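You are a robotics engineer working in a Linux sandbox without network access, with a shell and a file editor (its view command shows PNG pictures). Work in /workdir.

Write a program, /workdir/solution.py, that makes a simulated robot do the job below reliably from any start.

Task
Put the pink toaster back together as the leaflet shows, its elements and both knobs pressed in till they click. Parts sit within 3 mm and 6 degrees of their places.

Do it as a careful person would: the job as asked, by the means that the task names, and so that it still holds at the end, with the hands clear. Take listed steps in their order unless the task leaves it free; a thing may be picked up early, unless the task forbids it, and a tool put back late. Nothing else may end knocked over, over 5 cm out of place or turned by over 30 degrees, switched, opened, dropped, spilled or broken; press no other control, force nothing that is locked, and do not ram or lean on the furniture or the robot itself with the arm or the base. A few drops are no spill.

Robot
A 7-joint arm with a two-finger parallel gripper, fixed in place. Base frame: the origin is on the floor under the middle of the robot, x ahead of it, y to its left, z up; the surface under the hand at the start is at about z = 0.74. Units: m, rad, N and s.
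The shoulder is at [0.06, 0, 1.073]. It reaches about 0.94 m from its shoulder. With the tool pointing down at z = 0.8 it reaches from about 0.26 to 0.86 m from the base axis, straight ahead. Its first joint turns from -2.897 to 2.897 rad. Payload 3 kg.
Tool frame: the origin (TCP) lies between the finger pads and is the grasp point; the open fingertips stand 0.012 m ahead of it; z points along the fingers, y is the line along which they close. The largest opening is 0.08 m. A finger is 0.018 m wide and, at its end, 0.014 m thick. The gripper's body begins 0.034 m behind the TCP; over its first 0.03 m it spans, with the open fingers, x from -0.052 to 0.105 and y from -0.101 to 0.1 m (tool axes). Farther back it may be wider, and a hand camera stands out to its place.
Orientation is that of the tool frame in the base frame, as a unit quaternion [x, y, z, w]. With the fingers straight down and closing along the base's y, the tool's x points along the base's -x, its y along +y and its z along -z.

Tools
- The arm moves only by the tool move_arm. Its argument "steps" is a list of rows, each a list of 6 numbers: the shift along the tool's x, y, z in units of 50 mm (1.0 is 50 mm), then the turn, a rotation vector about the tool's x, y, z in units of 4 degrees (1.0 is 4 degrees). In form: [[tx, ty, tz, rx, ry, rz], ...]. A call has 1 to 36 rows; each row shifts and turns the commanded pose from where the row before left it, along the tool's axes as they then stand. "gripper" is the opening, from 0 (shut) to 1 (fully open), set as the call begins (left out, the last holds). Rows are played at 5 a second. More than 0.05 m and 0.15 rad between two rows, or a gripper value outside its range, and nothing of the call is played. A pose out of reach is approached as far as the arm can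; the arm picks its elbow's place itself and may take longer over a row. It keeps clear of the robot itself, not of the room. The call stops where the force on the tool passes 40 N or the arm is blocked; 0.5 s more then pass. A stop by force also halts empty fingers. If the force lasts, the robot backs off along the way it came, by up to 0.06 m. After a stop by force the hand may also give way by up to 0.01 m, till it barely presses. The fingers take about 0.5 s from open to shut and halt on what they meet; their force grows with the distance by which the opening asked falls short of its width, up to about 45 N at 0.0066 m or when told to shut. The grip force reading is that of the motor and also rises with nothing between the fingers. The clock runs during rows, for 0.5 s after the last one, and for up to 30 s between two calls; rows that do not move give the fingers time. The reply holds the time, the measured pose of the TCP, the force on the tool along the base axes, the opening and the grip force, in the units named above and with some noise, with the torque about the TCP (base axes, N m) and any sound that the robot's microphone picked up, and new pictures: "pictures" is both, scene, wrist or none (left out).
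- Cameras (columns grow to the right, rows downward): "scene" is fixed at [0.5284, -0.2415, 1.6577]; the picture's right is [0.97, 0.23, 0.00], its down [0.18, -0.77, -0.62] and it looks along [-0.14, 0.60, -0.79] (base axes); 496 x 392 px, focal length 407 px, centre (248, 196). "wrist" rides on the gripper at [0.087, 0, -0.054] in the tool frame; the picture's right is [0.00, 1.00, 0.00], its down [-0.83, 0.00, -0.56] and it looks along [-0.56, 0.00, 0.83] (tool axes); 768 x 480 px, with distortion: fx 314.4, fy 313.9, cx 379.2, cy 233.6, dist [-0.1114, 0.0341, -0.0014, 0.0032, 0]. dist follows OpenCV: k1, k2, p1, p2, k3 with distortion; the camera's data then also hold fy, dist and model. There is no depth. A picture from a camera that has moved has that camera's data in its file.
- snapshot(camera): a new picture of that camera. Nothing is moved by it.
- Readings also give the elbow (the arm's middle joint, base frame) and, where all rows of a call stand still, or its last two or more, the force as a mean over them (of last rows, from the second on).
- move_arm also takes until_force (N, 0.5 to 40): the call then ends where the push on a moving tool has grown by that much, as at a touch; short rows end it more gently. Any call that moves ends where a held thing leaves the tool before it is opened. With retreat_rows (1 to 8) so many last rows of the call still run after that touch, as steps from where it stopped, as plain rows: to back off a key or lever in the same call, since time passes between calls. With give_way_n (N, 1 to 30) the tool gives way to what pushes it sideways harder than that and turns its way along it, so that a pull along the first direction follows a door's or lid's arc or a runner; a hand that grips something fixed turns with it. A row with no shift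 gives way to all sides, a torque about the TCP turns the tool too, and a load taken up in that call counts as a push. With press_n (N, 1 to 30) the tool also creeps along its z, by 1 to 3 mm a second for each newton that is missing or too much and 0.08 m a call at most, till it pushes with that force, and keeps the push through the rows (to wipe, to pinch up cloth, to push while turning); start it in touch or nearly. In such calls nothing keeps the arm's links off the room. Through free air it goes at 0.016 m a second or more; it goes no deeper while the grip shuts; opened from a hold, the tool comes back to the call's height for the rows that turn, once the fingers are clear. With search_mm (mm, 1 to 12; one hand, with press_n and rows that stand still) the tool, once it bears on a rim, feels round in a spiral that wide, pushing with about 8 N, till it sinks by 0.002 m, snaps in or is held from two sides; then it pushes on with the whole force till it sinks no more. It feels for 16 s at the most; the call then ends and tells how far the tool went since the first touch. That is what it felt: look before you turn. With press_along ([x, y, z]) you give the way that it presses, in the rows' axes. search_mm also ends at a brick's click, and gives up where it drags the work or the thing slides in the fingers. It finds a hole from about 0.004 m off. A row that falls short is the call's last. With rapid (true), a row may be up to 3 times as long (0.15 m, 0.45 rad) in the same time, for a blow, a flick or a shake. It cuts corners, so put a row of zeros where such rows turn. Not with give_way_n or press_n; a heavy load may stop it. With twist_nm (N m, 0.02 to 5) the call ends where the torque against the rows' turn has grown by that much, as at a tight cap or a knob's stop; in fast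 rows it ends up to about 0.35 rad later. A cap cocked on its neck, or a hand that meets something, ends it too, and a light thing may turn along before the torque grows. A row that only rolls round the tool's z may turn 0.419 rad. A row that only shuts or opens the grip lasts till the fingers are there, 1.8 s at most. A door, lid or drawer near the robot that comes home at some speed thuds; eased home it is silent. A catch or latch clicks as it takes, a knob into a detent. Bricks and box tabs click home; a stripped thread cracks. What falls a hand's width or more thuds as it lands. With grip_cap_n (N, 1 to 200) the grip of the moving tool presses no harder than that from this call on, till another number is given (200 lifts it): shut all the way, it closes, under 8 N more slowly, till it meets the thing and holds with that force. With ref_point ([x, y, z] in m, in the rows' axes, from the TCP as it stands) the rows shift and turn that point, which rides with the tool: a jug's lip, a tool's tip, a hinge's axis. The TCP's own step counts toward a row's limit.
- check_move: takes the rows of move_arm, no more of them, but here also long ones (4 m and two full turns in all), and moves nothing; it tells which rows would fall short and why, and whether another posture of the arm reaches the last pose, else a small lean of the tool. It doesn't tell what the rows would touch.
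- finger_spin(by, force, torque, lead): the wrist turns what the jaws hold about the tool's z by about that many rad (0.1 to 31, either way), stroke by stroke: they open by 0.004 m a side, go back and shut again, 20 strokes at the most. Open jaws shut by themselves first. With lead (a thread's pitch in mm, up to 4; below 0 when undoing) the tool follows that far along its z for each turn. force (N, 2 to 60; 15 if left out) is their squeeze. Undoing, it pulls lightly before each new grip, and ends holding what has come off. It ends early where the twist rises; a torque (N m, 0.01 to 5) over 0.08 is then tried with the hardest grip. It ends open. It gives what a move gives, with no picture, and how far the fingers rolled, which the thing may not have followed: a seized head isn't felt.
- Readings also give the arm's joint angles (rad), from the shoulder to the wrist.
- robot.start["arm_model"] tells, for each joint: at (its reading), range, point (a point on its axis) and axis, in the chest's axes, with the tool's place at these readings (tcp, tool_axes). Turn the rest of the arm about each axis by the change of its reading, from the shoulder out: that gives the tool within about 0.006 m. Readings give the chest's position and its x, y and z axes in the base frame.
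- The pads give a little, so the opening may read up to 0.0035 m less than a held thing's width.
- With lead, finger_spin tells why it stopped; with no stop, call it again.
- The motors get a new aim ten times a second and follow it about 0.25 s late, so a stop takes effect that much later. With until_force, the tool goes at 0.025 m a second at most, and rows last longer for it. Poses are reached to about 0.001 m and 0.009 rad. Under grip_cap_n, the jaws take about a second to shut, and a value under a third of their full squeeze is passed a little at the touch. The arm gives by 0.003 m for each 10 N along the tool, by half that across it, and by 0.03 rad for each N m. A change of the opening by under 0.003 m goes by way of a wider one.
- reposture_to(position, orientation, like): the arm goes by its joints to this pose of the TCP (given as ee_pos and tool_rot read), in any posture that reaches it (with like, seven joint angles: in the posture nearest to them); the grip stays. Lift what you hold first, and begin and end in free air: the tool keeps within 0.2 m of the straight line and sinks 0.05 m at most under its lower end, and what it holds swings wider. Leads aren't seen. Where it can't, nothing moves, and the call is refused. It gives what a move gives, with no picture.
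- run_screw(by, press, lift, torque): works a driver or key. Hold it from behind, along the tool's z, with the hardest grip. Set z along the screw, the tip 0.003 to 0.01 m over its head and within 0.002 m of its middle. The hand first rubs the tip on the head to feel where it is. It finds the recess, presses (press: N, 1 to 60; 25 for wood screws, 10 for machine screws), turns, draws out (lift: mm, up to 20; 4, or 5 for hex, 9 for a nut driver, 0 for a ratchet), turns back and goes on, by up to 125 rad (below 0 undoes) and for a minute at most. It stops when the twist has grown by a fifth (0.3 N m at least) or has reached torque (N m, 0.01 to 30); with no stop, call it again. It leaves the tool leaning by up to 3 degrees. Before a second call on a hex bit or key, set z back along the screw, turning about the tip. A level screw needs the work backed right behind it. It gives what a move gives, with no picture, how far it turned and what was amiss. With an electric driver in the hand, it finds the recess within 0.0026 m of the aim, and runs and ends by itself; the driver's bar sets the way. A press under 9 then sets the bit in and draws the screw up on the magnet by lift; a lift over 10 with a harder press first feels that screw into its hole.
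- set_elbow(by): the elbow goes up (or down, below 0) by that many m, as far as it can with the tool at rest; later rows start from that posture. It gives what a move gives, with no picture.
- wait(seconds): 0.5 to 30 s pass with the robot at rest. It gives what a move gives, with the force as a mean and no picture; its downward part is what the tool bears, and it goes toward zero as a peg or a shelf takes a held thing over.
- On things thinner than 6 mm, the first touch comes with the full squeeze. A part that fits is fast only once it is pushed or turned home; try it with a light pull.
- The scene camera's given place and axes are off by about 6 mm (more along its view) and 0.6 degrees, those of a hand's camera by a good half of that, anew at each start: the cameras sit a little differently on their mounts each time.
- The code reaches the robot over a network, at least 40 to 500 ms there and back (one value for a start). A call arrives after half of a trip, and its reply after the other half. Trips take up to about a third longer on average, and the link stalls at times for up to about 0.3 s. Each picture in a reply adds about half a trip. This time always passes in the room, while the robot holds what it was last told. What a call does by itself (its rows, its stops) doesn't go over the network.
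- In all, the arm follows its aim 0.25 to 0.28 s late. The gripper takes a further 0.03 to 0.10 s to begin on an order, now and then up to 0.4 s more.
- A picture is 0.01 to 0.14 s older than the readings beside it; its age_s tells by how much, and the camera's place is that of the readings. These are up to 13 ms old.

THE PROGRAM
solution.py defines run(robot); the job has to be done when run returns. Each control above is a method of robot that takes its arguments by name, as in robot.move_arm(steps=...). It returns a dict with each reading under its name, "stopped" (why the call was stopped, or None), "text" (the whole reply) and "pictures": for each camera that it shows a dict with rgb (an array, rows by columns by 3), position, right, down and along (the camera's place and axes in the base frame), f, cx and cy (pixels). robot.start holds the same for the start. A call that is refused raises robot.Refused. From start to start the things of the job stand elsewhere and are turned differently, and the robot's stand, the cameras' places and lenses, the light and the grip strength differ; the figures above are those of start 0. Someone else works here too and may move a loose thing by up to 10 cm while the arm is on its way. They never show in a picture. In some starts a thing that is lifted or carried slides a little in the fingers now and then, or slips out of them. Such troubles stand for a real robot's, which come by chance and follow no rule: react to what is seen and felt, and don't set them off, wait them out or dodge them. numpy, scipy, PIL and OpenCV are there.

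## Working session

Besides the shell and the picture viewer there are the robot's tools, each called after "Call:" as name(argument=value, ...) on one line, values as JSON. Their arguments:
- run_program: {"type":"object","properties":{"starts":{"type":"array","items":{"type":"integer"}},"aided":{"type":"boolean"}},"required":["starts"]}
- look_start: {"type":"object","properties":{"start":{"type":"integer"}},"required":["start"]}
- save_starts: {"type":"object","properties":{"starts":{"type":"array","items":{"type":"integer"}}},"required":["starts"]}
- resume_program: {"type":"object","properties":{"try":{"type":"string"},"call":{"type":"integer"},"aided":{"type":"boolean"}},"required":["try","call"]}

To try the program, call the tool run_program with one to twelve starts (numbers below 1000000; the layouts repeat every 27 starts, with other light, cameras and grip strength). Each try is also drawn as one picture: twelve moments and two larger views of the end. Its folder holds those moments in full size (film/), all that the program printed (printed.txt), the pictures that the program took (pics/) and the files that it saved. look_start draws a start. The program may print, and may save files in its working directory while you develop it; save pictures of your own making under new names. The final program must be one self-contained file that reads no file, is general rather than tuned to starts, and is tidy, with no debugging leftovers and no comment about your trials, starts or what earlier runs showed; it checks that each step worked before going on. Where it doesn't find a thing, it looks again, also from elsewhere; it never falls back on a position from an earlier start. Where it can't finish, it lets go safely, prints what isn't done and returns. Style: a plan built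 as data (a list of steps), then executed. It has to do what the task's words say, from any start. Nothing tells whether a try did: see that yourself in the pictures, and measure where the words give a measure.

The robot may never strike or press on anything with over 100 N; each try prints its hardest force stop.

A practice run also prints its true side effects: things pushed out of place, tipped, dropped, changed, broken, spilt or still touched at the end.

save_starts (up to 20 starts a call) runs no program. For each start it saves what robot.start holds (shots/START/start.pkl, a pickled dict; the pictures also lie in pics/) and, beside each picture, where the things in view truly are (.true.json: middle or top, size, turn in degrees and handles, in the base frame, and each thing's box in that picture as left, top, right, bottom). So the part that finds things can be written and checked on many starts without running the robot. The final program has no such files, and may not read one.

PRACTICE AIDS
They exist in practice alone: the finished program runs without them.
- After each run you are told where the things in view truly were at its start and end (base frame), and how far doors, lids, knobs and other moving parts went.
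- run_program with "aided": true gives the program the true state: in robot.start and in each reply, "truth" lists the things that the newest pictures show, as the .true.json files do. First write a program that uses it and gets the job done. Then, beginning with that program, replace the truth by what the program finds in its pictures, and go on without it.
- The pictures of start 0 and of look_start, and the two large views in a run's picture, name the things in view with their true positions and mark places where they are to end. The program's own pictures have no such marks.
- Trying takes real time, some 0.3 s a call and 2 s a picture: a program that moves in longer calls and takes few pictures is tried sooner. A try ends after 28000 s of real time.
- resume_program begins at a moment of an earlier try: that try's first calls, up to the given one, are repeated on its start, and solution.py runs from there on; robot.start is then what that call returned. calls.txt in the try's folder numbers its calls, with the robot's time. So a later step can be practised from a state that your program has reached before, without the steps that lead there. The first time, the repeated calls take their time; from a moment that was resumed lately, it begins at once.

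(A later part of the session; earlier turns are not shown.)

```bash
cd /workdir && cat p/i_planner.py p/j_fitter.py p/k_run.py
```

```text
# ------------------------------------------------------- choosing the grasp

HOVER = 45
KEPT_CLEAR = [(LANE, UPRIGHT), (BEHIND, UPRIGHT)]


@dataclass(eq=False)
class Transfer:
    """How a part is held, the tool's pose for taking it and the part's pose at the end."""
    part: Part
    grasp: Grasp
    pick: np.ndarray
    goal: np.ndarray


def workable(pose, kind):
    """Whether the fingers come from above and close about level; a round part always has a level way."""
    return abs(pose[2, 1]) < (.22 if kind.symmetry == ROUND else .5) and pose[2, 2] < -.45


@lru_cache(maxsize=None)
def onward_grasps(kind, level):
    """The grasps that bring a part from one of its rests nearer upright, or from upright to its seat."""
    def sets_down(grasp, rest):
        return workable(rest @ grasp.pose, kind) and apply(rest @ grasp.pose, hand_skin(grasp.width + 9))[:, 2].min() > 1.5

    better = kind.props or kind.rests[:level]
    return [grasp for grasp in kind.grasps if (any(sets_down(grasp, rest) for rest in better) if level else grasp.seats)]


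def pokes(shape, place, hand, opening):
    """Whether a thing that is thin enough to pass between the points of the hand's skin reaches into the hand."""
    body = [(PALM, hand), (fingers(round(opening)), hand)]
    return shape.size.max() < 300 and gaps(apply(place, shape.skin(4)), body, 2).min() < 1


def intruder(parts, room):
    """Which of the parts reaches deepest into the room."""
    return min(parts, key=lambda part: gaps(apply(part.pose, part.kind.shape.skin(8)), room).min())


class Planner:
    """Chooses how to hold a part so that the hand has room where it takes it and where it leaves it."""

    def __init__(self, guide):
        self.guide, self.arm, self.bench = guide, guide.arm, guide.bench

    def cost(self, pose, opening, things):
        strain = self.arm.strain(pose)
        if strain == np.inf:
            return strain
        room = self.guide.room(pose, hand_skin(opening), things, 12)
        if room.min() < 1.5 or any(pokes(*thing, pose, opening) for thing, gap in zip(things, room) if gap < 7.5):
            return np.inf
        room = np.minimum(room, self.guide.room(shift(z=25) @ pose, hand_skin(opening), things, 12))
        return strain + ((12 - room) ** 2).sum() / 30 if room.min() > 1.5 else np.inf

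    def options(self, kind, poses, grasp, opening, things):
        """The tool's poses for a grasp of the part at any of the poses, the best first."""
        hands = [(extra, pose @ alike @ grasp.pose) for alike in kind.likenesses() for pose, extra in poses]
        rated = [(extra + self.cost(hand, opening, things), hand) for extra, hand in hands if workable(hand, kind)]
        return sorted((option for option in rated if option[0] < np.inf), key=lambda option: option[0])

    def in_reach(self, options):
        return next((option for option in options[:8] if self.guide.reaches(shift(z=-6) @ option[1])), (np.inf, None))

    def transfer(self, part, goals, seating, ignore=()):
        """The best way to bring a part to one of the goals, each of which comes with a cost."""
        kind, things, found, lowest = part.kind, self.guide.obstacles(part, *ignore), None, np.inf
        choices = [(grasp, self.options(kind, [(part.straight if grasp.seats else part.pose, grasp.cost)], grasp, grasp.opening, things))
                   for grasp in kind.grasps if grasp.seats or not seating]
        for grasp, picks in sorted((choice for choice in choices if choice[1]), key=lambda choice: choice[1][0][0]):
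            if picks[0][0] + min(extra for _, extra in goals) + 1 < lowest:
                places = self.options(kind, goals, grasp, min(grasp.opening, grasp.width + 9), things)
                if places and picks[0][0] + places[0][0] < lowest:
                    (first, pick), (second, place) = self.in_reach(picks), self.in_reach(places)
                    if first + second < lowest:
                        found, lowest = Transfer(part, grasp, pick, place @ inv(grasp.pose)), first + second
        return found

    def onward_cost(self, part, pose, level, ignore):
        """How hard it would be to take the part on from a parking place."""
        kind, things = part.kind, self.guide.obstacles(part, *ignore)
        hands = [(pose @ spin @ grasp.pose, grasp)
                 for spin in spins(min(kind.symmetry, 12)) for grasp in onward_grasps(kind, level)]
        hands = [(grasp.cost + self.arm.strain(hand), hand, grasp) for hand, grasp in hands if workable(hand, kind)]
        return min((grasp.cost + self.cost(hand, grasp.opening, things)
                    for _, hand, grasp in sorted(hands, key=lambda option: option[0])[:3]), default=np.inf)

    def free_poses(self, part, level, avoid, ignore):
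        """Roomy places on the board for a part in one of its rests, from which it can be taken on."""
        kind, rest = part.kind, part.kind.rests[level]
        if kind.props and level == 0:
            return [(pose, 0) for pose in kind.props if norm(apply(pose, kind.shape.middle) - part.middle) > 25]
        turns = spins(1 if kind.symmetry == ROUND and level == 0 else 12)
        centred = shift(*-apply(rest, kind.shape.middle)[:2]) @ rest
        things = [*FIXTURES, *self.bench.things(part, *ignore), *avoid, *KEPT_CLEAR * (kind in (KNOBS, DIALS))]
        body, free = apply(centred, kind.shape.hull().skin(8)), []
        relief, footprint = Relief(things, body[:, 2].max() + 3), np.unique(body.round() * (1, 1, 0), axis=0)
        for x, y, spin in itertools.product(range(-400, 421, 20), range(-175, 61, 10), turns):
            points, pose = apply(shift(x, y) @ spin, footprint), shift(x, y) @ spin @ centred
            room, way = min(70, relief.room[relief.at(points)].min()), norm(apply(pose, kind.shape.middle) - part.middle)
            if room > 10 and way > 25:
                overhang = max(0, (np.abs(points - BOARD.middle) - BOARD.size / 2)[:, :2].max())
                free.append((pose, (70 - room) / 8 + way / 150 + overhang / 8))
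        free.sort(key=lambda goal: goal[1])
        goals = ((pose, cost + self.onward_cost(part, pose, level, ignore)) for pose, cost in free[:250])
        return list(itertools.islice((goal for goal in goals if goal[1] < np.inf), 5 * len(turns)))

    def parking(self, part, avoid=(), ignore=()):
        """The way to put a part on a free place, as near upright as one grasp can bring it."""
        for level in range(len(part.kind.rests)):
            goals = self.free_poses(part, level, avoid, ignore)
            if goals and (transfer := self.transfer(part, goals, False, ignore)):
                return transfer
        return None

    def blocker(self, part, goals):
        """A loose neighbour that keeps the hand from the part, with the room that the arm needs there."""
        neighbours = [other for other in self.bench.loose() if other is not part and other.kind is not ELEMENTS]
        neighbours.sort(key=lambda other: (other.kind is SHELLS, norm(other.middle - part.middle)))
        neighbours = [other for other in neighbours if norm(other.middle - part.middle) < 300]
        for ignore in [*([other] for other in neighbours), neighbours]:
            if transfer := self.transfer(part, goals, True, ignore) or self.parking(part, ignore=ignore):
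                room = [(PALM, transfer.pick), (fingers(round(transfer.grasp.opening)), transfer.pick),
                        *((FOREARM, shift(*point)) for point in self.arm.forearm(transfer.pick))]
                return intruder(ignore, room), room
        raise Setback(f'there is no way to take the {part.kind.shape.name}')


# ------------------------------------------------------------ fitting parts

DOWN = (0, 0, -1)


@dataclass(eq=False)
class Step:
    """A part and its seat. Distances are counted from the seat, back along the way in:
    the hand slows down at the first, the part meets its guide at the second and is let go at the third.
    A zone to clear is one in which the knob or the dial must not be left standing."""
    label: str
    kind: Kind
    seat: np.ndarray
    slow: float
    entry: float
    release: float = 0
    clicks: bool = False
    way: tuple = DOWN
    clear: Shape = None

    def back(self, distance):
        return shift(*-distance * np.array(self.way, float))

    def short(self, part):
        """How far a part still is from the seat, along the way in."""
        return (apply(self.seat, self.kind.shape.middle) - part.middle) @ self.way

    def holds(self, part):
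        """Whether a part that needs no click already sits in the seat."""
        near = norm(apply(self.seat, self.kind.shape.middle) - part.middle) < 5
        return near and abs(self.short(part)) < 2.5 and not self.clicks


class Fitter:
    """Carries out the steps, and puts right what goes wrong on the way."""

    def __init__(self, robot):
        self.arm, self.bench = Arm(robot), Bench()
        self.guide = Guide(self.arm, self.bench)
        self.scout, self.planner = Scout(self.guide), Planner(self.guide)
        self.taken_from = None

    def take(self, transfer):
        """Grips the part and lifts it."""
        part, grasp, pick, guide = transfer.part, transfer.grasp, transfer.pick, self.guide
        name = part.kind.shape.name
        guide.unwind()
        guide.travel(shift(z=HOVER) @ pick, opening=grasp.opening)
        self.scout.verify(part)
        guide.go(opening=grasp.opening, rest=2)
        guide.settle(shift(z=24) @ pick)
        if guide.creep((0, 0, -24)) > 2.5:
            raise Setback(f'the fingers met something beside the {name}')
        if grasp.flat:
            guide.creep((0, 0, -6), step=1)
            guide.go(self.arm.pose, rest=1)
        elif part.kind is ELEMENTS:
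            pick = shift(*apply(part.pose, (0, 0, 6)) - apply(part.straight, (0, 0, 6))) @ pick
            guide.go(pick, step=4, rest=1)
        self.arm.grip(0, grip_cap_n=part.kind.squeeze)
        if not max(1, grasp.width - 3.5) < self.arm.opening < grasp.width + 2:
            self.arm.grip(grasp.opening)
            self.bench.note_miss(part)
            raise Setback(f'the fingers did not close on the {name}')
        self.taken_from, error = pick @ inv(grasp.pose), untwist(inv(self.arm.pose) @ pick)
        guide.held, guide.hold = part, twist(error * (1, 0, 1, 0, 1, 0)) @ inv(grasp.pose)
        guide.go(shift(z=20) @ self.arm.aim, step=5)

    def let_go(self, way_out):
        self.guide.held = None
        self.arm.move(self.arm.pose, rest=1)
        self.arm.grip(self.arm.opening + 9)
        self.guide.go(way_out @ self.arm.aim, step=8)

    def aim_for(self, pose):
        """The tool's pose that brings the part, as it is now held, to the given one."""
        return pose @ inv(self.guide.hold)

    def lower(self, pose):
        """Brings the held part down toward a pose till it touches, and tells how far above the pose it then is."""
        self.guide.travel(shift(z=25) @ self.aim_for(pose))
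        self.check_hold()
        self.guide.creep((0, 0, -19))
        self.guide.creep((0, 0, -10), step=1.5)
        return (self.guide.held.pose - pose)[2, 3]

    def put_back(self):
        if self.lower(self.taken_from) > 4 and self.guide.held.kind is ELEMENTS:
            self.feel_for_opening(DOWN)
        self.let_go(shift(z=40))

    def park(self, part, avoid=()):
        """Puts a part on a free place, if there is a way to."""
        transfer = self.planner.parking(part, avoid)
        if not transfer:
            return False
        self.take(transfer)
        if self.lower(transfer.goal) > 9:
            self.put_back()
            for other in self.bench.small():
                self.scout.inspect(other)
            self.scout.survey(around(transfer.goal[:3, 3], 150))
            raise Setback(f'the place for the {part.kind.shape.name} is not free')
        self.let_go(shift(*-40 * self.arm.pose[:3, 2]) if transfer.grasp.flat else shift(z=40))
        if not self.bench.shows(part, [self.arm.look()]):
            self.scout.locate(part)
        return True

    def clear_away(self, part, avoid=()):
        """Parks a part outside the room to avoid, or else first a small one that takes up the place for it."""
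        if self.park(self.scout.locate(part), avoid):
            return
        small = [other for other in self.bench.small() if other is not part]
        if transfer := self.planner.parking(part, avoid, small):
            place = (part.kind.shape.hull(), transfer.goal)
            if self.park(self.scout.locate(intruder(small, [place])), [*avoid, place]):
                return
        raise Setback(f'the {part.kind.shape.name} is in the way and cannot be moved')

    def advance(self, step, distance, pace, force=7):
        """Goes on till the part is so far from its seat or touches; tells how far it then is."""
        self.guide.creep((step.short(self.guide.held) - distance) * np.array(step.way, float), pace, force)
        return step.short(self.guide.held)

    def clicked(self):
        return self.arm.heard.rfind('snap') > self.arm.heard.rfind('pop')

    def check_hold(self):
        """Learns how the part has slid in the fingers, where the camera can tell."""
        guide, kind = self.guide, self.guide.held.kind
        if kind.shows_held:
            hold, score = refine_hold(kind.shape, self.arm.look(), self.arm.pose, guide.hold)
            slides = apply(hold, kind.shape.skin(30)) - apply(guide.hold, kind.shape.skin(30))
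            if score > kind.least and norm(slides, axis=1).max() > 2.5:
                guide.hold = hold

    def feel_for_opening(self, way):
        self.guide.go(rest=10, press_n=12, search_mm=3, press_along=list(way @ self.arm.pose[:3, :3]))

    def slide_in(self, step):
        for _ in range(3):
            if self.advance(step, max(step.entry - 5, step.release - 2), 1.5) < step.entry - 3:
                break
            self.feel_for_opening(step.way)
        return self.advance(step, step.release - 2, 1.5 if step.entry < 20 else 4) < step.release + 2.5

    def press_in(self, step):
        for force in (7, 7, 14, 25):
            if not self.clicked():
                self.advance(step, -6, 1.5, force)
            if not self.clicked() and force < 20:
                self.feel_for_opening(step.way)
        return self.clicked()

    def feed(self, step, seat):
        """Leads the held part into its seat by feel, and tells whether it got there."""
        guide, goal, foot = self.guide, self.aim_for(seat), self.guide.hold[:3, 3]
        self.arm.heard = ''
        guide.settle(step.back(step.slow) @ goal, foot)
        short = self.advance(step, step.entry + 5, 5)
        if short > step.entry + 16:
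            return False
        if not self.clicked():
            guide.settle(step.back(short) @ goal, foot)
        return self.press_in(step) if step.clicks else self.slide_in(step)

    def insert(self, step, transfer):
        self.take(transfer)
        seat = step.back(-step.release) @ transfer.goal
        for _ in range(2):
            self.guide.travel(step.back(step.slow) @ self.aim_for(seat))
            self.check_hold()
            if self.feed(step, seat):
                self.let_go(step.back(40))
                transfer.part.pose = seat
                return
            self.guide.go(step.back(step.slow - step.short(transfer.part)) @ self.arm.pose, step=8)
        raise Setback(f'the {step.kind.shape.name} does not go in')

    def push_home(self, step):
        """Pushes the tray the rest of its way with the shut fingertips, and tells whether it got there."""
        home = hand_at(apply(step.seat, (0, -32.2, 15)), 90, 21)
        start = step.back(step.release + 12) @ home
        self.guide.go(shift(z=40) @ step.back(20) @ start, start, step=10, rest=3, opening=0)
        left = self.guide.creep((0, step.release + 16, 0), step=3, force=10) - 4
        self.guide.go(step.back(40) @ self.arm.pose, step=10)
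        return left < 2.5

    def is_seated(self, step, part):
        if step.clicks:
            return self.clicked()
        if step.kind is TRAYS and not any(self.push_home(step) for _ in range(2)):
            return False
        if self.bench.shows(part, [self.arm.look()]):
            return True
        self.scout.follow_base(part)
        return self.bench.shows(part, self.scout.close_views(part.kind.shape, part.pose, [part]))

    def choose(self, step, goals):
        """The part for a step, freshly measured: one that the hand can get at, if there is any."""
        if not self.bench.loose(step.kind):
            self.scout.seek(step.kind, WHOLE_TABLE)
        parts = sorted(self.bench.loose(step.kind), key=lambda part: norm(part.middle))
        if not parts:
            raise Setback(f'no {step.kind.shape.name} is to be seen')
        free = (part for part in parts if len(parts) > 1 and self.planner.transfer(part, goals, seating=True))
        return self.scout.locate(next(free, parts[0]))

    def make_way(self, zone):
        """Tells whether the knob and the dial are outside a zone; if not, it moves one of them."""
        for part in self.bench.loose(KNOBS) + self.bench.loose(DIALS):
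            if zone is LANE or zone.distance(part.middle[None])[0] < 0:
                if zone.distance(apply(self.scout.locate(part).pose, part.kind.shape.skin(8))).min() < 0:
                    self.clear_away(part)
                    return False
        return True

    def work_toward(self, step):
        """Makes one move toward the end of a step, and tells whether the step is done."""
        if step.clear and not self.make_way(step.clear):
            return False
        goals = [(step.back(step.release) @ step.seat, 0)]
        part = self.choose(step, goals)
        if step.holds(part):
            part.fitted = True
        elif transfer := self.planner.transfer(part, goals, seating=True):
            self.insert(step, transfer)
            part.fitted = self.is_seated(step, part)
        elif not self.park(part):
            self.clear_away(*self.planner.blocker(part, goals))
        return part.fitted

    def recover(self):
        """Frees the hand after a setback, looks for a part that it has lost, and checks the toaster's place."""
        part = self.guide.held
        if part and self.arm.opening > 1:
            self.put_back()
            self.scout.follow_base()
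            return
        self.guide.held = None
        self.arm.move(shift(z=50) @ self.arm.pose, step=10)
        if part:
            self.bench.parts.remove(part)
            area, top = around(part.middle, 150), apply(part.pose, part.kind.shape.skin(30))[:, 2].max()
            self.guide.barred = [(Shape('unseen', [box(*area, 0, top - 30)]), UPRIGHT)]
            self.scout.seek(part.kind, area)
            self.guide.barred = []

    def complete(self, step):
        """Works at a step till it is done or keeps going wrong in the same way."""
        troubles, troubled = [], False
        for _ in range(14):
            try:
                if troubled:
                    self.recover()
                troubled = False
                if self.work_toward(step):
                    return True
            except (Setback, self.arm.robot.Refused) as setback:
                print(f'{step.label}: {setback}')
                troubles, troubled = troubles + [str(setback)], True
                if troubles.count(troubles[-1]) > 3:
                    break
        return False

    def withdraw(self):
        """Lets go of anything that is still held, as low as it can, and takes the hand up out of the way."""
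        if self.guide.held:
            self.arm.move(shift(z=-self.guide.held.middle[2]) @ self.arm.aim, step=4, until_force=7)
            self.arm.grip(self.arm.opening + 9)
        self.arm.move(shift(z=max(0, 260 - self.arm.aim[2, 3])) @ self.arm.aim, step=15, rest=2)


# ---------------------------------------------------------------- the plan

PLAN = [
    Step('back spring', SPRINGS, shift(ROD_X, ROD_Y, PLATE_Z), slow=95, entry=78, release=26),
    Step('front spring', SPRINGS, shift(ROD_X, -ROD_Y, PLATE_Z), slow=95, entry=78, release=26),
    Step('carriage', CARRIAGES, shift(ROD_X, 0, 67), slow=66, entry=49, release=4),
    Step('back guard', GUARDS, shift(15.6, 21, BASE_Z), slow=65, entry=8, clear=BEHIND),
    Step('front guard', GUARDS, shift(15.6, -21, BASE_Z), slow=65, entry=8),
    Step('middle element', ELEMENTS, shift(11.7, 0, BASE_Z), slow=92, entry=8, clicks=True),
    Step('back element', ELEMENTS, shift(11.7, 42, BASE_Z), slow=92, entry=8, clicks=True),
    Step('front element', ELEMENTS, shift(11.7, -42, BASE_Z), slow=92, entry=8, clicks=True),
    Step('shell', SHELLS, shift(23.5, 0, BASE_Z), slow=115, entry=8),
    Step('crumb tray', TRAYS, shift(23.4, -67.5, 9), slow=120, entry=110, release=36, way=(0, 1, 0), clear=LANE),
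    Step('lever knob', KNOBS, shift(156, 0, 85), slow=80, entry=10, clicks=True),
    Step('dial', DIALS, shift(*SHAFT, BASE_Z), slow=130, entry=11, clicks=True),
]


def run(robot):
    fitter, to_do = Fitter(robot), list(PLAN)
    try:
        fitter.scout.survey(views=fitter.scout.find_base())
        while to_do and fitter.complete(to_do[0]):
            to_do.pop(0)
    except (Setback, robot.Refused) as trouble:
        print(trouble)
    fitter.withdraw()
    print('Not done: ' + ', '.join(step.label for step in to_do) if to_do else 'The toaster is together.')
```

```bash
cd /workdir && cat p/e_parts.py p/f_bench.py; cat d/spy.py d/drop.py
```

```text
# ------------------------------------------------------------------- parts

@dataclass(eq=False)
class Grasp:
    """The tool's pose in the part's frame, the width held and the opening on the way in.

    Some grasps only serve to shift or turn a part, not to seat it. For a flat one, the fingertips feel for the ground.
    """
    pose: np.ndarray
    width: float
    opening: float
    cost: float = 0.0
    seats: bool = True
    flat: bool = False


@dataclass(eq=False)
class Kind:
    """A kind of part. Its rests are the ways it can stand or lie, each nearer upright than the next.

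    One that cannot stand by itself has props, which are poses in which it leans on the toaster.
    """
    shape: Shape
    count: int
    rests: list
    symmetry: int
    grasps: list
    cell: float
    lift: float
    tilt: float
    least: float
    squeeze: float = 200
    reversible: bool = False
    finish: Finish = None
    shows_held: bool = False
    props: tuple = ()

    def likenesses(self):
        """The turns that leave a part of this kind looking the same."""
        over = shift(*self.shape.middle) @ turn('x', 180) @ shift(*-self.shape.middle)
        return [flip @ spin for flip in [np.eye(4), over][:1 + self.reversible] for spin in spins(self.symmetry)]

    def mixups(self):
        """Shifts and turns of a long part under which many of its edges fall on one another."""
        along, middle = np.eye(3)[np.argmax(self.shape.size)], self.shape.middle
        about, over = (shift(*middle) @ turn(axis, 180) @ shift(*-middle) for axis in 'zy')
        if self.shape is ELEMENT:
            return [flip @ shift(x, 0, z) for flip in (np.eye(4), over @ shift(z=-2.6))
                    for x, z in itertools.product((-12, -6, 0, 6, 12), (-14, -7, 0, 7, 14))]
        return [*(shift(*along * way) for way in range(-40, 41, 4) if way), shift(y=-24), shift(y=24),
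                *(about @ shift(*along * way) for way in range(-20, 21, 4) if self.symmetry == 1)]

    def guesses(self, views, area, floors, keep):
        """Rough poses of such a part on any of the floors: a list for each way it can rest."""
        spots = self.finish.spots(views, area, max(floors) + 5, self.shape.size[0], keep) if self.finish else []
        for rest in self.rests[:1] + self.rests[:0:-1]:
            period = 360 if rest[2, 2] < .9 else 1 if self.symmetry == ROUND else 360 / self.symmetry
            places = [(around(spot, 15), 1) for spot in spots]
            if rest is UPRIGHT or not spots:
                places.append((area, self.count if spots else keep))
            yield [guess for (place, count), floor in itertools.product(places, floors)
                   for guess in search(self.shape, views, shift(z=floor) @ rest, place, period, self.cell, count)]

    def resemblance(self, views, pose, others):
        """How far the views show the kind's finish inside its outline, from 0 to 1."""
        if not self.finish:
            return 1
        inside = apply(pose, self.shape.middle + .75 * (self.shape.skin(4) - self.shape.middle))
        return min(1, self.finish.share(views, inside, others) / .8)


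@dataclass(eq=False)
class Part:
    kind: Kind
    pose: np.ndarray
    fitted: bool = False
    misses: int = 0

    @property
    def middle(self):
        return apply(self.pose, self.kind.shape.middle)

    @property
    def straight(self):
        """The pose that the fingers go by: they come straight down over the top of an element that leans."""
        lean = np.degrees(np.arctan2(self.pose[2, 1], self.pose[2, 2]))
        if self.kind is not ELEMENTS or abs(lean) > 33:
            return self.pose
        return self.pose @ shift(z=90) @ turn('x', -lean) @ shift(z=-90)


def tipped(shape, axis, degrees=90):
    """The pose of a shape turned over and put back on the ground."""
    pose = turn(axis, degrees) @ shift(*-shape.middle)
    return shift(z=-apply(pose, shape.skin(2))[:, 2].min()) @ pose


def lying_grasps(shape, above):
    """Grasps that shift a round part while it lies, across it or from end to end, so far above its axis.

    The dearer ones are for tight places: off the middle, askew and with little room to spare.
    """
    width, _, length = shape.size
    lengthwise = shift(*shape.middle) @ turn('x', 90)
    grasps = [Grasp(hand_at((-above, 0, length / 2), 0, lean), width, width + 14, 1) for lean in (90, 66, 56, 120, 135)]
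    for heading, lean in itertools.product((0, 180), (0, 25, -25)):
        grasps += [Grasp(lengthwise @ hand_at((aside, 0, above + extra), heading, lean), length, length + spare,
                         3 + extra + abs(aside) / 2 + abs(lean) / 10 + (14 - spare) / 2)
                   for aside, extra, spare in ((0, 0, 14), (0, 2, 7), (-6, 3, 7), (6, 3, 7))]
    for aside, skew, lean in itertools.product((-.45 * length, 0, .45 * length), (0, -18, 18), (90, 66, 114)):
        grasps.append(Grasp(shift(z=length / 2 + aside) @ turn('x', skew) @ hand_at((-above, 0, 0), 0, lean),
                            width, width + 7 + abs(skew) / 2, 6 + abs(aside) / 5 + abs(skew) / 6))
    return [replace(grasp, seats=False) for grasp in grasps]


def tab_grasp(heading, slope):
    """A pinch across the tab of an element that lies flat, with the fingers sloping toward the tab's end."""
    tip = apply(turn('x', slope), (0, -9, -12.4))
    corner = np.array((0, 37 + 3.5 * np.tan(np.radians(slope)), 3.5))
    return Grasp(inv(ELEMENT_FLAT) @ hand_at(corner - tip, heading, slope if heading == 90 else -slope),
                 48, 60, slope / 30, seats=False, flat=True)


UPRIGHT, ROUND = np.eye(4), 24
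GUARD_FLAT, ELEMENT_FLAT = tipped(GUARD, 'x'), tipped(ELEMENT, 'x')

SPRINGS = Kind(
    SPRING, 2, [UPRIGHT, tipped(SPRING, 'y')], ROUND,
    [*(Grasp(hand_at((-lean / 10, 0, 28), 0, lean), 15, 32, abs(lean) / 20) for lean in (0, 15, 25, 33, -30, -45)),
     Grasp(hand_at((-10.5, 0, 20), 0, 45), 15, 32, 4), Grasp(hand_at((-10.5, 0, 23), 0, 37), 15, 32, 4),
     *lying_grasps(SPRING, 10)],
    cell=1.25, lift=.5, tilt=.5, least=.24, squeeze=20, reversible=True, finish=Finish(.68, .6, .06))

CARRIAGES = Kind(
    CARRIAGE, 1, [shift(z=5)], 1,
    [Grasp(hand_at((0, y, 20.5), heading), 20, 36, y > 0) for y in (-17.5, 17.5) for heading in (90, 270)],
    cell=2.5, lift=4, tilt=3, least=.42, shows_held=True)

GUARDS = Kind(
    GUARD, 2, [UPRIGHT, tipped(GUARD, 'y'), GUARD_FLAT], 2,
    [*(Grasp(hand_at((0, 12, z), heading), 2.5, 11, z - 73) for heading in (0, 180) for z in (73, 76)),
     *(Grasp(hand_at((-20, 0, 74), heading, lean), 26.5, 44, seats=False) for heading, lean in ((0, 45), (180, -45))),
     *(Grasp(inv(GUARD_FLAT) @ turn('z', heading) @ hand_at((x + aside, 0, z), 0, lean), 76, 80,
             cost + abs(aside) / 20 + z / 30, seats=False)
       for x, lean, cost in ((20, -45, 0), (20, -36, 2), (-20, 34, 2), (0, 0, 0), (0, 20, 1), (0, -20, 1))
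       for heading, aside, z in itertools.product((0, 180), (-25, 0, 25), (23, 29)))],
    cell=1.5, lift=3, tilt=5, least=.4, shows_held=True)

ELEMENTS = Kind(
    ELEMENT, 3, [UPRIGHT, ELEMENT_FLAT], 2,
    [*(Grasp(hand_at((x, 0, z), 0), 3, 16, abs(x) / 15 + z - 93) for x in (0, -14, 14) for z in (93, 98)),
     *(tab_grasp(*way) for way in ((270, 45), (270, 25), (270, 0), (90, 0), (90, 25)))],
    cell=1.5, lift=1.5, tilt=6, least=.34,
    props=(shift(11.7, -50, PLATE_Z) @ turn('x', -10.5), shift(11.7, -61, BASE_Z) @ turn('x', -17)))

SHELLS = Kind(
    SHELL, 1, [UPRIGHT], 1,
    [Grasp(turn('z', heading) @ hand_at((-x, 0, 127), 0, lean), 16, 26, cost)
     for heading in (0, 180) for x, lean, cost in ((0, 0, 0), (10, 20, 1), (30, 20, 2), (35, 27, 3), (32, 34, 3))],
    cell=2.5, lift=4, tilt=5, least=.4, shows_held=True)

TRAYS = Kind(
    TRAY, 1, [UPRIGHT], 1,
    [Grasp(hand_at((0, -14.5, 17), 90), 36, 50), Grasp(hand_at((0, -18.5, 19), 90, 28), 36, 50, 3),
     Grasp(hand_at((0, -14.5, 17), 270), 36, 50, 3, seats=False)],
    cell=2, lift=.5, tilt=1.5, least=.42)


def button_kind(shape, least, finish):
    width = shape.size[0]
    return Kind(
        shape, 1, [UPRIGHT, tipped(shape, 'y')], ROUND,
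        [Grasp(hand_at((-5, 0, 18), 0, 27), width, width + 16), Grasp(hand_at((-6, 0, 20), 0, 36), width, width + 16, 3),
         *(Grasp(hand_at((0, 0, z), 0, lean), width, width + 16, abs(lean) / 20, False)
           for z, lean in ((16, 0), (19, -25), (19, -45))), *lying_grasps(shape, 5)],
        cell=1.5, lift=.5, tilt=.5, least=least, finish=finish)


KNOBS, DIALS = button_kind(KNOB, .3, Finish(1.15, .17)), button_kind(DIAL, .27, Finish(.03, .13))
KINDS = [SHELLS, ELEMENTS, GUARDS, CARRIAGES, TRAYS, KNOBS, DIALS, SPRINGS]


# --------------------------------------------------------------- the bench

GROUND = [(TABLE, UPRIGHT), (BOARD, UPRIGHT)]
FIXTURES = [(HOLDERS, UPRIGHT), (PEGS, UPRIGHT), (ROOM, UPRIGHT)]
WHOLE_TABLE = (-520, 600, -215, 240)
RACK_SLOTS = [shift(x, -12.4) @ turn('z', 90) for x in (193.5, 236.5, 279.5)]
MICA = Finish(.33, .44, .075)


def nearest(views, shape, pose):
    """The few nearest views that have a good part of a shape in them."""
    views = [view for view in views if view.sees(apply(pose, shape.skin(30))).mean() > .4]
    return sorted(views, key=lambda view: norm(view.pose[:3, 3] - apply(pose, shape.middle)))[:4]


class Bench:
    """What is known to stand where, and what pictures show of it. At a mirage the fingers found nothing."""

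    def __init__(self):
        self.parts, self.mirages = [], []

    def things(self, *but):
        return [(BASE, UPRIGHT), *((part.kind.shape, part.pose) for part in self.parts if part not in but)]

    def loose(self, kind=None):
        return [part for part in self.parts if not part.fitted and kind in (None, part.kind)]

    def small(self):
        return [part for part in self.loose() if part.kind.finish]

    def missing(self, kind):
        return kind.count - sum(part.kind is kind for part in self.parts)

    def note_miss(self, part):
        part.misses += 1
        if part.misses > 2:
            self.parts.remove(part)
            self.mirages.append(part)

    def fit(self, kind, views, guess, *but):
        """The pose and score of a part near the guess, in the nearest views that have it."""
        middle = apply(guess, kind.shape.middle)
        others = [(shape, pose) for shape, pose in self.things(*but) if norm(apply(pose, shape.middle) - middle) < 260]
        others += [(HOLDERS, UPRIGHT)] * (kind is ELEMENTS)
        views = nearest(views, kind.shape, guess)
        if not views:
            return guess, 0.0
        freedom, starts = (5, 5, kind.lift, kind.tilt, kind.tilt, 4), [guess]
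        if kind.tilt > 4:
            for height, lean in itertools.product((0, kind.shape.high[2]), (-7.5, -4, 4, 7.5)):
                starts.append(guess @ shift(z=height) @ turn('x', lean) @ shift(z=-height))
        pose, score = best(refine(kind.shape, views, start, freedom, (4, 3, 2)) for start in starts)
        pose, score = refine(kind.shape, views, pose, freedom, (2, 1.5, 1, 1), others)
        if kind.finish or score < .25:
            return pose, score * kind.resemblance(views, pose, others)
        for _ in range(3):
            other, _ = best(refine(kind.shape, views, pose @ mixup, freedom, (2,), others) for mixup in kind.mixups())
            other, merit = refine(kind.shape, views, other, freedom, (2, 1.5, 1, 1), others)
            if merit < score + .005:
                break
            pose, score = other, merit
        return pose, score

    def shows(self, part, views):
        """Whether the views show the part where it is thought to be."""
        kind, others = part.kind, self.things(part)
        pose, score = refine(kind.shape, views, part.pose, (2, 2, 1, 1, 1, 1.5), (3, 2, 1.5, 1), others)
        near = norm(apply(pose, kind.shape.middle) - part.middle) < 3.5
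        return near and score * kind.resemblance(views, pose, others) > .7 * kind.least

    def has_twin(self, kind, pose, *but):
        known = [part for part in self.parts + self.mirages if part not in but]
        return any(norm(part.middle - apply(pose, kind.shape.middle)) < 14 for part in known)

    def has_room(self, kind, pose, *but):
        """Whether a part could be there: on the ground, and inside no other."""
        points = apply(pose, kind.shape.skin(8))
        solid = [(shape if shape is BASE else shape.hull(), place) for shape, place in self.things(*but)]
        free = gaps(points, solid).min() > -1 and not self.has_twin(kind, pose, *but)
        return free and -6 < gaps(points, GROUND).min() < 10.5

    def sightings(self, kind, views, area, keep, *but):
        """Where the views may show a part of the kind: a list of poses and scores for each way it can rest."""
        bare = [view.without(self.things(*but), 1) for view in views]
        for guesses in [RACK_SLOTS] if kind is ELEMENTS else kind.guesses(bare, area, (0, TABLE_Z), keep):
            fits = [self.fit(kind, views, guess, *but) for guess in guesses if self.has_room(kind, guess, *but)]
            yield [(pose, score) for pose, score in fits if self.has_room(kind, pose, *but)]

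    def bears(self, kind, pose):
        """Whether a part could have come to rest there, on the ground or on other things."""
        gap = gaps(apply(pose, kind.shape.skin(4)), GROUND + FIXTURES + self.things()).min()
        return -6 < gap < 6 and not self.has_twin(kind, pose)

    def lean(self, kind, views, guess, tilts):
        """The pose and score of a part that may be tilted against the guess, either way by about one of the tilts."""
        about, views = shift(*apply(guess, kind.shape.middle)), nearest(views, kind.shape, guess)
        starts = [about @ twist(np.radians((0, 0, 0, *tilt, 0))) @ inv(about) @ guess
                  for tilt in itertools.product(tilts, repeat=2)]
        return best(refine(kind.shape, views, start, (8, 8, 10, 8, 8, 5), (4, 3)) for start in starts) if views else (guess, 0)

    def stray_mica(self, view):
        """A map that is high where the view shows an element's speckle, above all off the things that are known."""
        likeness = MICA.likeness(cv2.GaussianBlur(view.image, (0, 0), 2), cv2.erode(view.grain, np.ones((5, 5))))
        return (2 * likeness - 1) * (.3 * view.usable + .7 * view.without([(ROOM, UPRIGHT), *self.things()], 3).usable)

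    def fallen(self, kind, views, area):
        """Where the views may show a part that has dropped, perhaps onto other things or against them."""
        if kind is ELEMENTS:
            guesses = outlines(ELEMENT, views, [self.stray_mica(view) for view in views], area)
            guesses = [pose for pose, _ in sorted((self.lean(kind, views, guess, (0,)) for guess in guesses), key=lambda fit: -fit[1])]
            return [fit for fit in (self.fit(kind, views, guess) for guess in guesses[:4]) if self.bears(kind, fit[0])]
        guesses = []
        for floor in Relief(GROUND + FIXTURES + self.things()).levels(area) if kind.finish else (-6, 10, 25, 40):
            bare = [view.without(self.things(), 1, floor + 8) for view in views]
            guesses += sum(kind.guesses(bare, area, [floor], 3), [])
        if not kind.finish:
            guesses.sort(key=lambda guess: -self.lean(kind, views, guess, (0,))[1])
            guesses = [self.lean(kind, views, guess, range(-24, 25, 8))[0] for guess in guesses[:8]]
        fits = [self.fit(kind, views, guess) for guess in guesses if self.bears(kind, guess)]
        return [(pose, score) for pose, score in fits if self.bears(kind, pose)]


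# ---- dev only
import pickle as _pk, time as _tm, sys as _sys, traceback as _tb
def log(*a):
    open('log.txt','a').write(' '.join(' '.join(str(x) for x in a).replace('array','').split()).replace('[ ','[')+'\n')
def pr(P):
    return '%s%s'%(P[:3,3].round(1),Rotation.from_matrix(P[:3,:3]).as_euler('ZYX',degrees=True).round(1))
np.set_printoptions(suppress=True,linewidth=300,precision=2)
G={}
class Spy:
    def __init__(s,robot): s.r=robot;s.start=robot.start;s.Refused=robot.Refused;s.n=0;s.truth=robot.start.get('truth');s.k=0
    def __getattr__(s,name):
        def call(**kw):
            s.n+=1;r=getattr(s.r,name)(**kw)
            if _tm.time()-G['t']>G.get('wall',3300): raise SystemExit('wall')
            if name in('set_elbow','reposture_to'): log(' ',s.n,name,'t%.0f'%r['time_s'],np.round(G['f'].arm.reply['joint angles'],1),'>',np.round(r['joint angles'],1),'dp',((np.array(r['ee_pos'])-G['f'].arm.reply['ee_pos'])*1e3).round(1),r['stopped'] or '')
            if name=='check_move' and r.get('would fall short'): log('  short',str(r['would fall short'])[:110])
            if name=='snapshot':
                s.truth=r.get('truth');p=dict(r['pictures'][kw['camera']]);f=G['f'];a=f.arm;g=f.guide;s.k+=1
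                p['png']=cv2.imencode('.png',p.pop('rgb'))[1];who=[_sys._getframe(i).f_code.co_name for i in range(2,7)]
                who=[w for w in who if w not in('view','w','close_views')][0]
                p.update(truth=s.truth,frame=a.frame,mount=a.mount,hand=a.frame@a.pose,opening=a.opening,tag=who,call=s.n,step=G.get('step'),
                         parts=[(q.kind.shape.name,q.pose,q.fitted) for q in f.bench.parts],held=g.held and (g.held.kind.shape.name,g.hold))
                _pk.dump(p,open('v%03d.pkl'%s.k,'wb'))
                log(s.n,'PIC',s.k,who,'HELD '+vs(g.held.kind,a.pose@g.hold,a.pose) if g.held else '')
            return r
        return call
def vs(kind,pose,axes=np.eye(4)):
    "truth minus estimate"
    a=G['f'].arm;th=a.robot.truth or [];th=th['things'] if isinstance(th,dict) else th;m=apply(pose,kind.shape.middle)
    T=[(apply(inv(a.frame),np.array(t['centre'])*1e3)-m,wrap(t['yaw']-yaw_of(a.frame)),t['tilt']) for t in th if kind.shape.name in t['name']]
    s='%s %s y%.0f t%.0f'%(kind.shape.name,m.round().astype(int),yaw_of(pose),angle(pose[:3,2],(0,0,1)))
    if not T: return s
    d,y,t=min(T,key=lambda t:norm(t[0]));return s+' true+%s y%.0f t%s'%((d@axes[:3,:3]).round(1),y,t)
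def hook(cls,name,after=None,before=None):
    old=getattr(cls,name)
    def w(self,*a,**k):
        if before: before(self,*a,**k)
        out=old(self,*a,**k)
        if after: after(self,out,*a,**k)
        return out
    setattr(cls,name,w)
def _moved(self,out,*poses,**kw):
    P=self.pose;L=self.reply;who=[_sys._getframe(i).f_code.co_name for i in range(2,6)];who='<'.join([w for w in who if w not in('go','w')][:2])
    extra=[v for k,v in L.items() if k in('heard','the tool went since the first touch')]
    e='e%s'%(P[:3,3]-poses[-1][:3,3]).round(1) if poses else ''
    log(' ',self.robot.n,'t%.0f'%L['time_s'],who,P[:3,3].round(1),'h%.0f l%.0f'%(self.heading(P),np.degrees(np.arctan2(-P[2,0],-P[2,2]))),e,'F%s'%self.force.round().astype(int),'w%.1f'%self.opening,
        'q%s b%.0f'%(np.round(L['joint angles'],1),self.bend(P)) if who.startswith('travel') or out and 'blocked' in out else '',(out or '')[:110].replace("the force on the tool changed by as much as was asked",'TOUCH').split(';')[0],extra or '')
hook(Arm,'move',_moved)
hook(Fitter,'__init__',before=lambda s,r:G.update(f=s))
hook(Fitter,'complete',before=lambda s,st:(G.update(step=st.label),log('== STEP',st.label,'cpu %.0f wall %.0f'%(_tm.process_time(),_tm.time()-G['t']))))
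def _fit(s,out,kind,views,guess,*but):
    G['fit']=out;who=_sys._getframe(2).f_code.co_name
    if who in('take','is_seated','inspect'): log('FIT',who,'%.2f'%out[1],vs(kind,out[0]),'d',(out[0]-guess)[:3,3].round(1))
hook(Bench,'fit',_fit)
hook(Bench,'shows',lambda s,out,p,V:log('SHOWS',out,'%.2f'%G['ref'][1],vs(p.kind,p.pose),'d',(G['ref'][0]-p.pose)[:3,3].round(1)))
_refine=refine
def refine(*a,**k): G['ref']=_refine(*a,**k);return G['ref']
hook(Scout,'inspect',lambda s,out,p:log('INSPECT',out,vs(p.kind,p.pose)))
hook(Scout,'survey',lambda s,out,*a,**k:log('SURVEY',' | '.join('%s %s'%(p.kind.shape.name,p.middle.round().astype(int)) for p in s.bench.parts)))
hook(Scout,'find_base',lambda s,out:log('BASE',pr(s.arm.frame),'mount',pr(s.arm.mount),len(out)))
def _tr(s,out,part,goals,seating,ignore=()):
    a=s.arm;hl=lambda P:'%s h%.0f l%.0f'%(P[:3,3].round().astype(int),a.heading(P),np.degrees(np.arctan2(-P[2,0],-P[2,2])))
    log('PLAN',part.kind.shape.name,'seat' if seating else 'park',len(goals),[q.kind.shape.name for q in ignore] or '',out and 'g%d %s -> %s'%(part.kind.grasps.index(out.grasp),hl(out.pick),hl(out.goal@out.grasp.pose)))
hook(Planner,'transfer',_tr)
def _ch(s,out):
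    g=s.guide
    if not g.held.kind.shows_held: s.arm.look()
    elif not np.allclose(G['hold'],g.hold): log('NEWHOLD',vs(g.held.kind,s.arm.pose@g.hold,s.arm.pose))
hook(Fitter,'check_hold',_ch,lambda s:G.update(hold=s.guide.hold))
def _rec(s):
    if s.guide.held and s.arm.opening<1.01:
        s.arm.robot.snapshot(camera='wrist');log('DROP',G['step'],vs(s.guide.held.kind,s.guide.held.pose),'from',s.taken_from[:3,3].round())
hook(Fitter,'recover',before=_rec)
_print=print
def print(*a):
    _print(*a);log('!!',*a);G['n']=G.get('n',0)+1
    if G['n']>G.get('most',8) and not a[0].startswith(('Not','The')): raise SystemExit('too many')
_run=run
def run(robot):
    G['t']=_tm.time()
    import cProfile,pstats,io;pf=cProfile.Profile();cv2.setNumThreads(1)
    try: pf.runcall(_run,Spy(robot))
    except BaseException: log(_tb.format_exc()[-400:]);_print('EXC')
    o=io.StringIO();pstats.Stats(pf,stream=o).sort_stats('cumtime').print_stats(45);open('prof.txt','w').write(o.getvalue())
    import resource;log('END cpu %.0f wall %.0f MB %d'%(_tm.process_time(),_tm.time()-G['t'],resource.getrusage(0).ru_maxrss//1024))


# ---- dev only: let go of each part once in mid-carry
G['most']=40;G['wall']=3300
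_rng=None;_dropped=set()
KEEP=('back spring','front spring','carriage','back guard','front guard','middle element','shell')
_travel=Guide.travel
def _drop_travel(s,goal,**o):
    global _rng
    _rng=_rng or np.random.default_rng(int(abs(s.arm.robot.start['ee_pos'][0]*1e7+s.arm.frame[0,3]*1e4)))
    key=(G.get('step'),s.held and s.held.kind.shape.name)
    if s.held and key not in _dropped and norm((goal-s.arm.aim)[:2,3])>60:
        _dropped.add(key);P=poses_between([s.arm.aim,*s.path(goal)],40,7.5);k=_rng.integers(2,len(P)-1)
        s.go(*P[1:k+1]);log('FORCED',key,k,len(P),pr(s.held.pose));s.arm.grip(s.arm.opening+14);s.arm.grip(0);s.go(rest=1)
    return _travel(s,goal,**o)
Guide.travel=_drop_travel
class Skip(BaseException): pass
def _retrieve(s,kind,area,top):
    views,missing=[],s.bench.missing(kind);s.guide.barred=[(Shape('unknown',[box(*area,0,top)]),UPRIGHT)];k0=s.arm.robot.k
    for height,times in ((5,2),(50,4)):
        s.cover(views,area,height,times)
    T={}
    for i in range(k0,s.arm.robot.k+1):
        th=_pk.load(open('v%03d.pkl'%i,'rb'))['truth'] or [];th=th['things'] if isinstance(th,dict) else th
        for t in th:
            c=apply(inv(s.arm.frame),np.array(t['centre'])*1e3)
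            if kind.shape.name in t['name'] and all(norm(c-p.middle)>9 for p in s.bench.parts): T[tuple((c/20).round())]='%s y%.0f t%s'%(c.round(),wrap(t['yaw']-yaw_of(s.arm.frame)),t['tilt'])
    t0=_tm.time();F=sorted(s.bench.fallen(kind,views,area),key=lambda f:-f[1])
    log('FALLEN',kind.shape.name,'pics',k0+1,len(views),np.round(area),'%.0fs'%(_tm.time()-t0),'TRUE',list(T.values()),'GOT',['%.2f %s t%.0f'%(q,apply(P,kind.shape.middle).round(),angle(P[:3,2],(0,0,1))) for P,q in F[:2]])
    s.collect(kind,[F],s.bench.bears);s.guide.barred=[]
    if s.bench.missing(kind)==missing: raise Skip()
Scout.retrieve=_retrieve
_complete=Fitter.complete
def _comp(s,step):
    if step.label not in KEEP: return True
    try: ok=_complete(s,step)
    except Skip: ok=False
    log('RESULT',step.label,ok)
    if not ok:
        if s.guide.held and s.arm.opening>1: s.set_down(s.taken_from)
        s.guide.held=None
        if step.kind.count==2 and len(s.bench.loose(step.kind))>1-(step.label.startswith('front')): 
            q=[p for p in s.bench.loose(step.kind) if G.get('last') is p]
            for p in q: p.fitted=True
        step.kind.count=sum(p.kind is step.kind for p in s.bench.parts)
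    return True
Fitter.complete=_comp
hook(Fitter,'choose',lambda s,out,*a:G.update(last=out))
```

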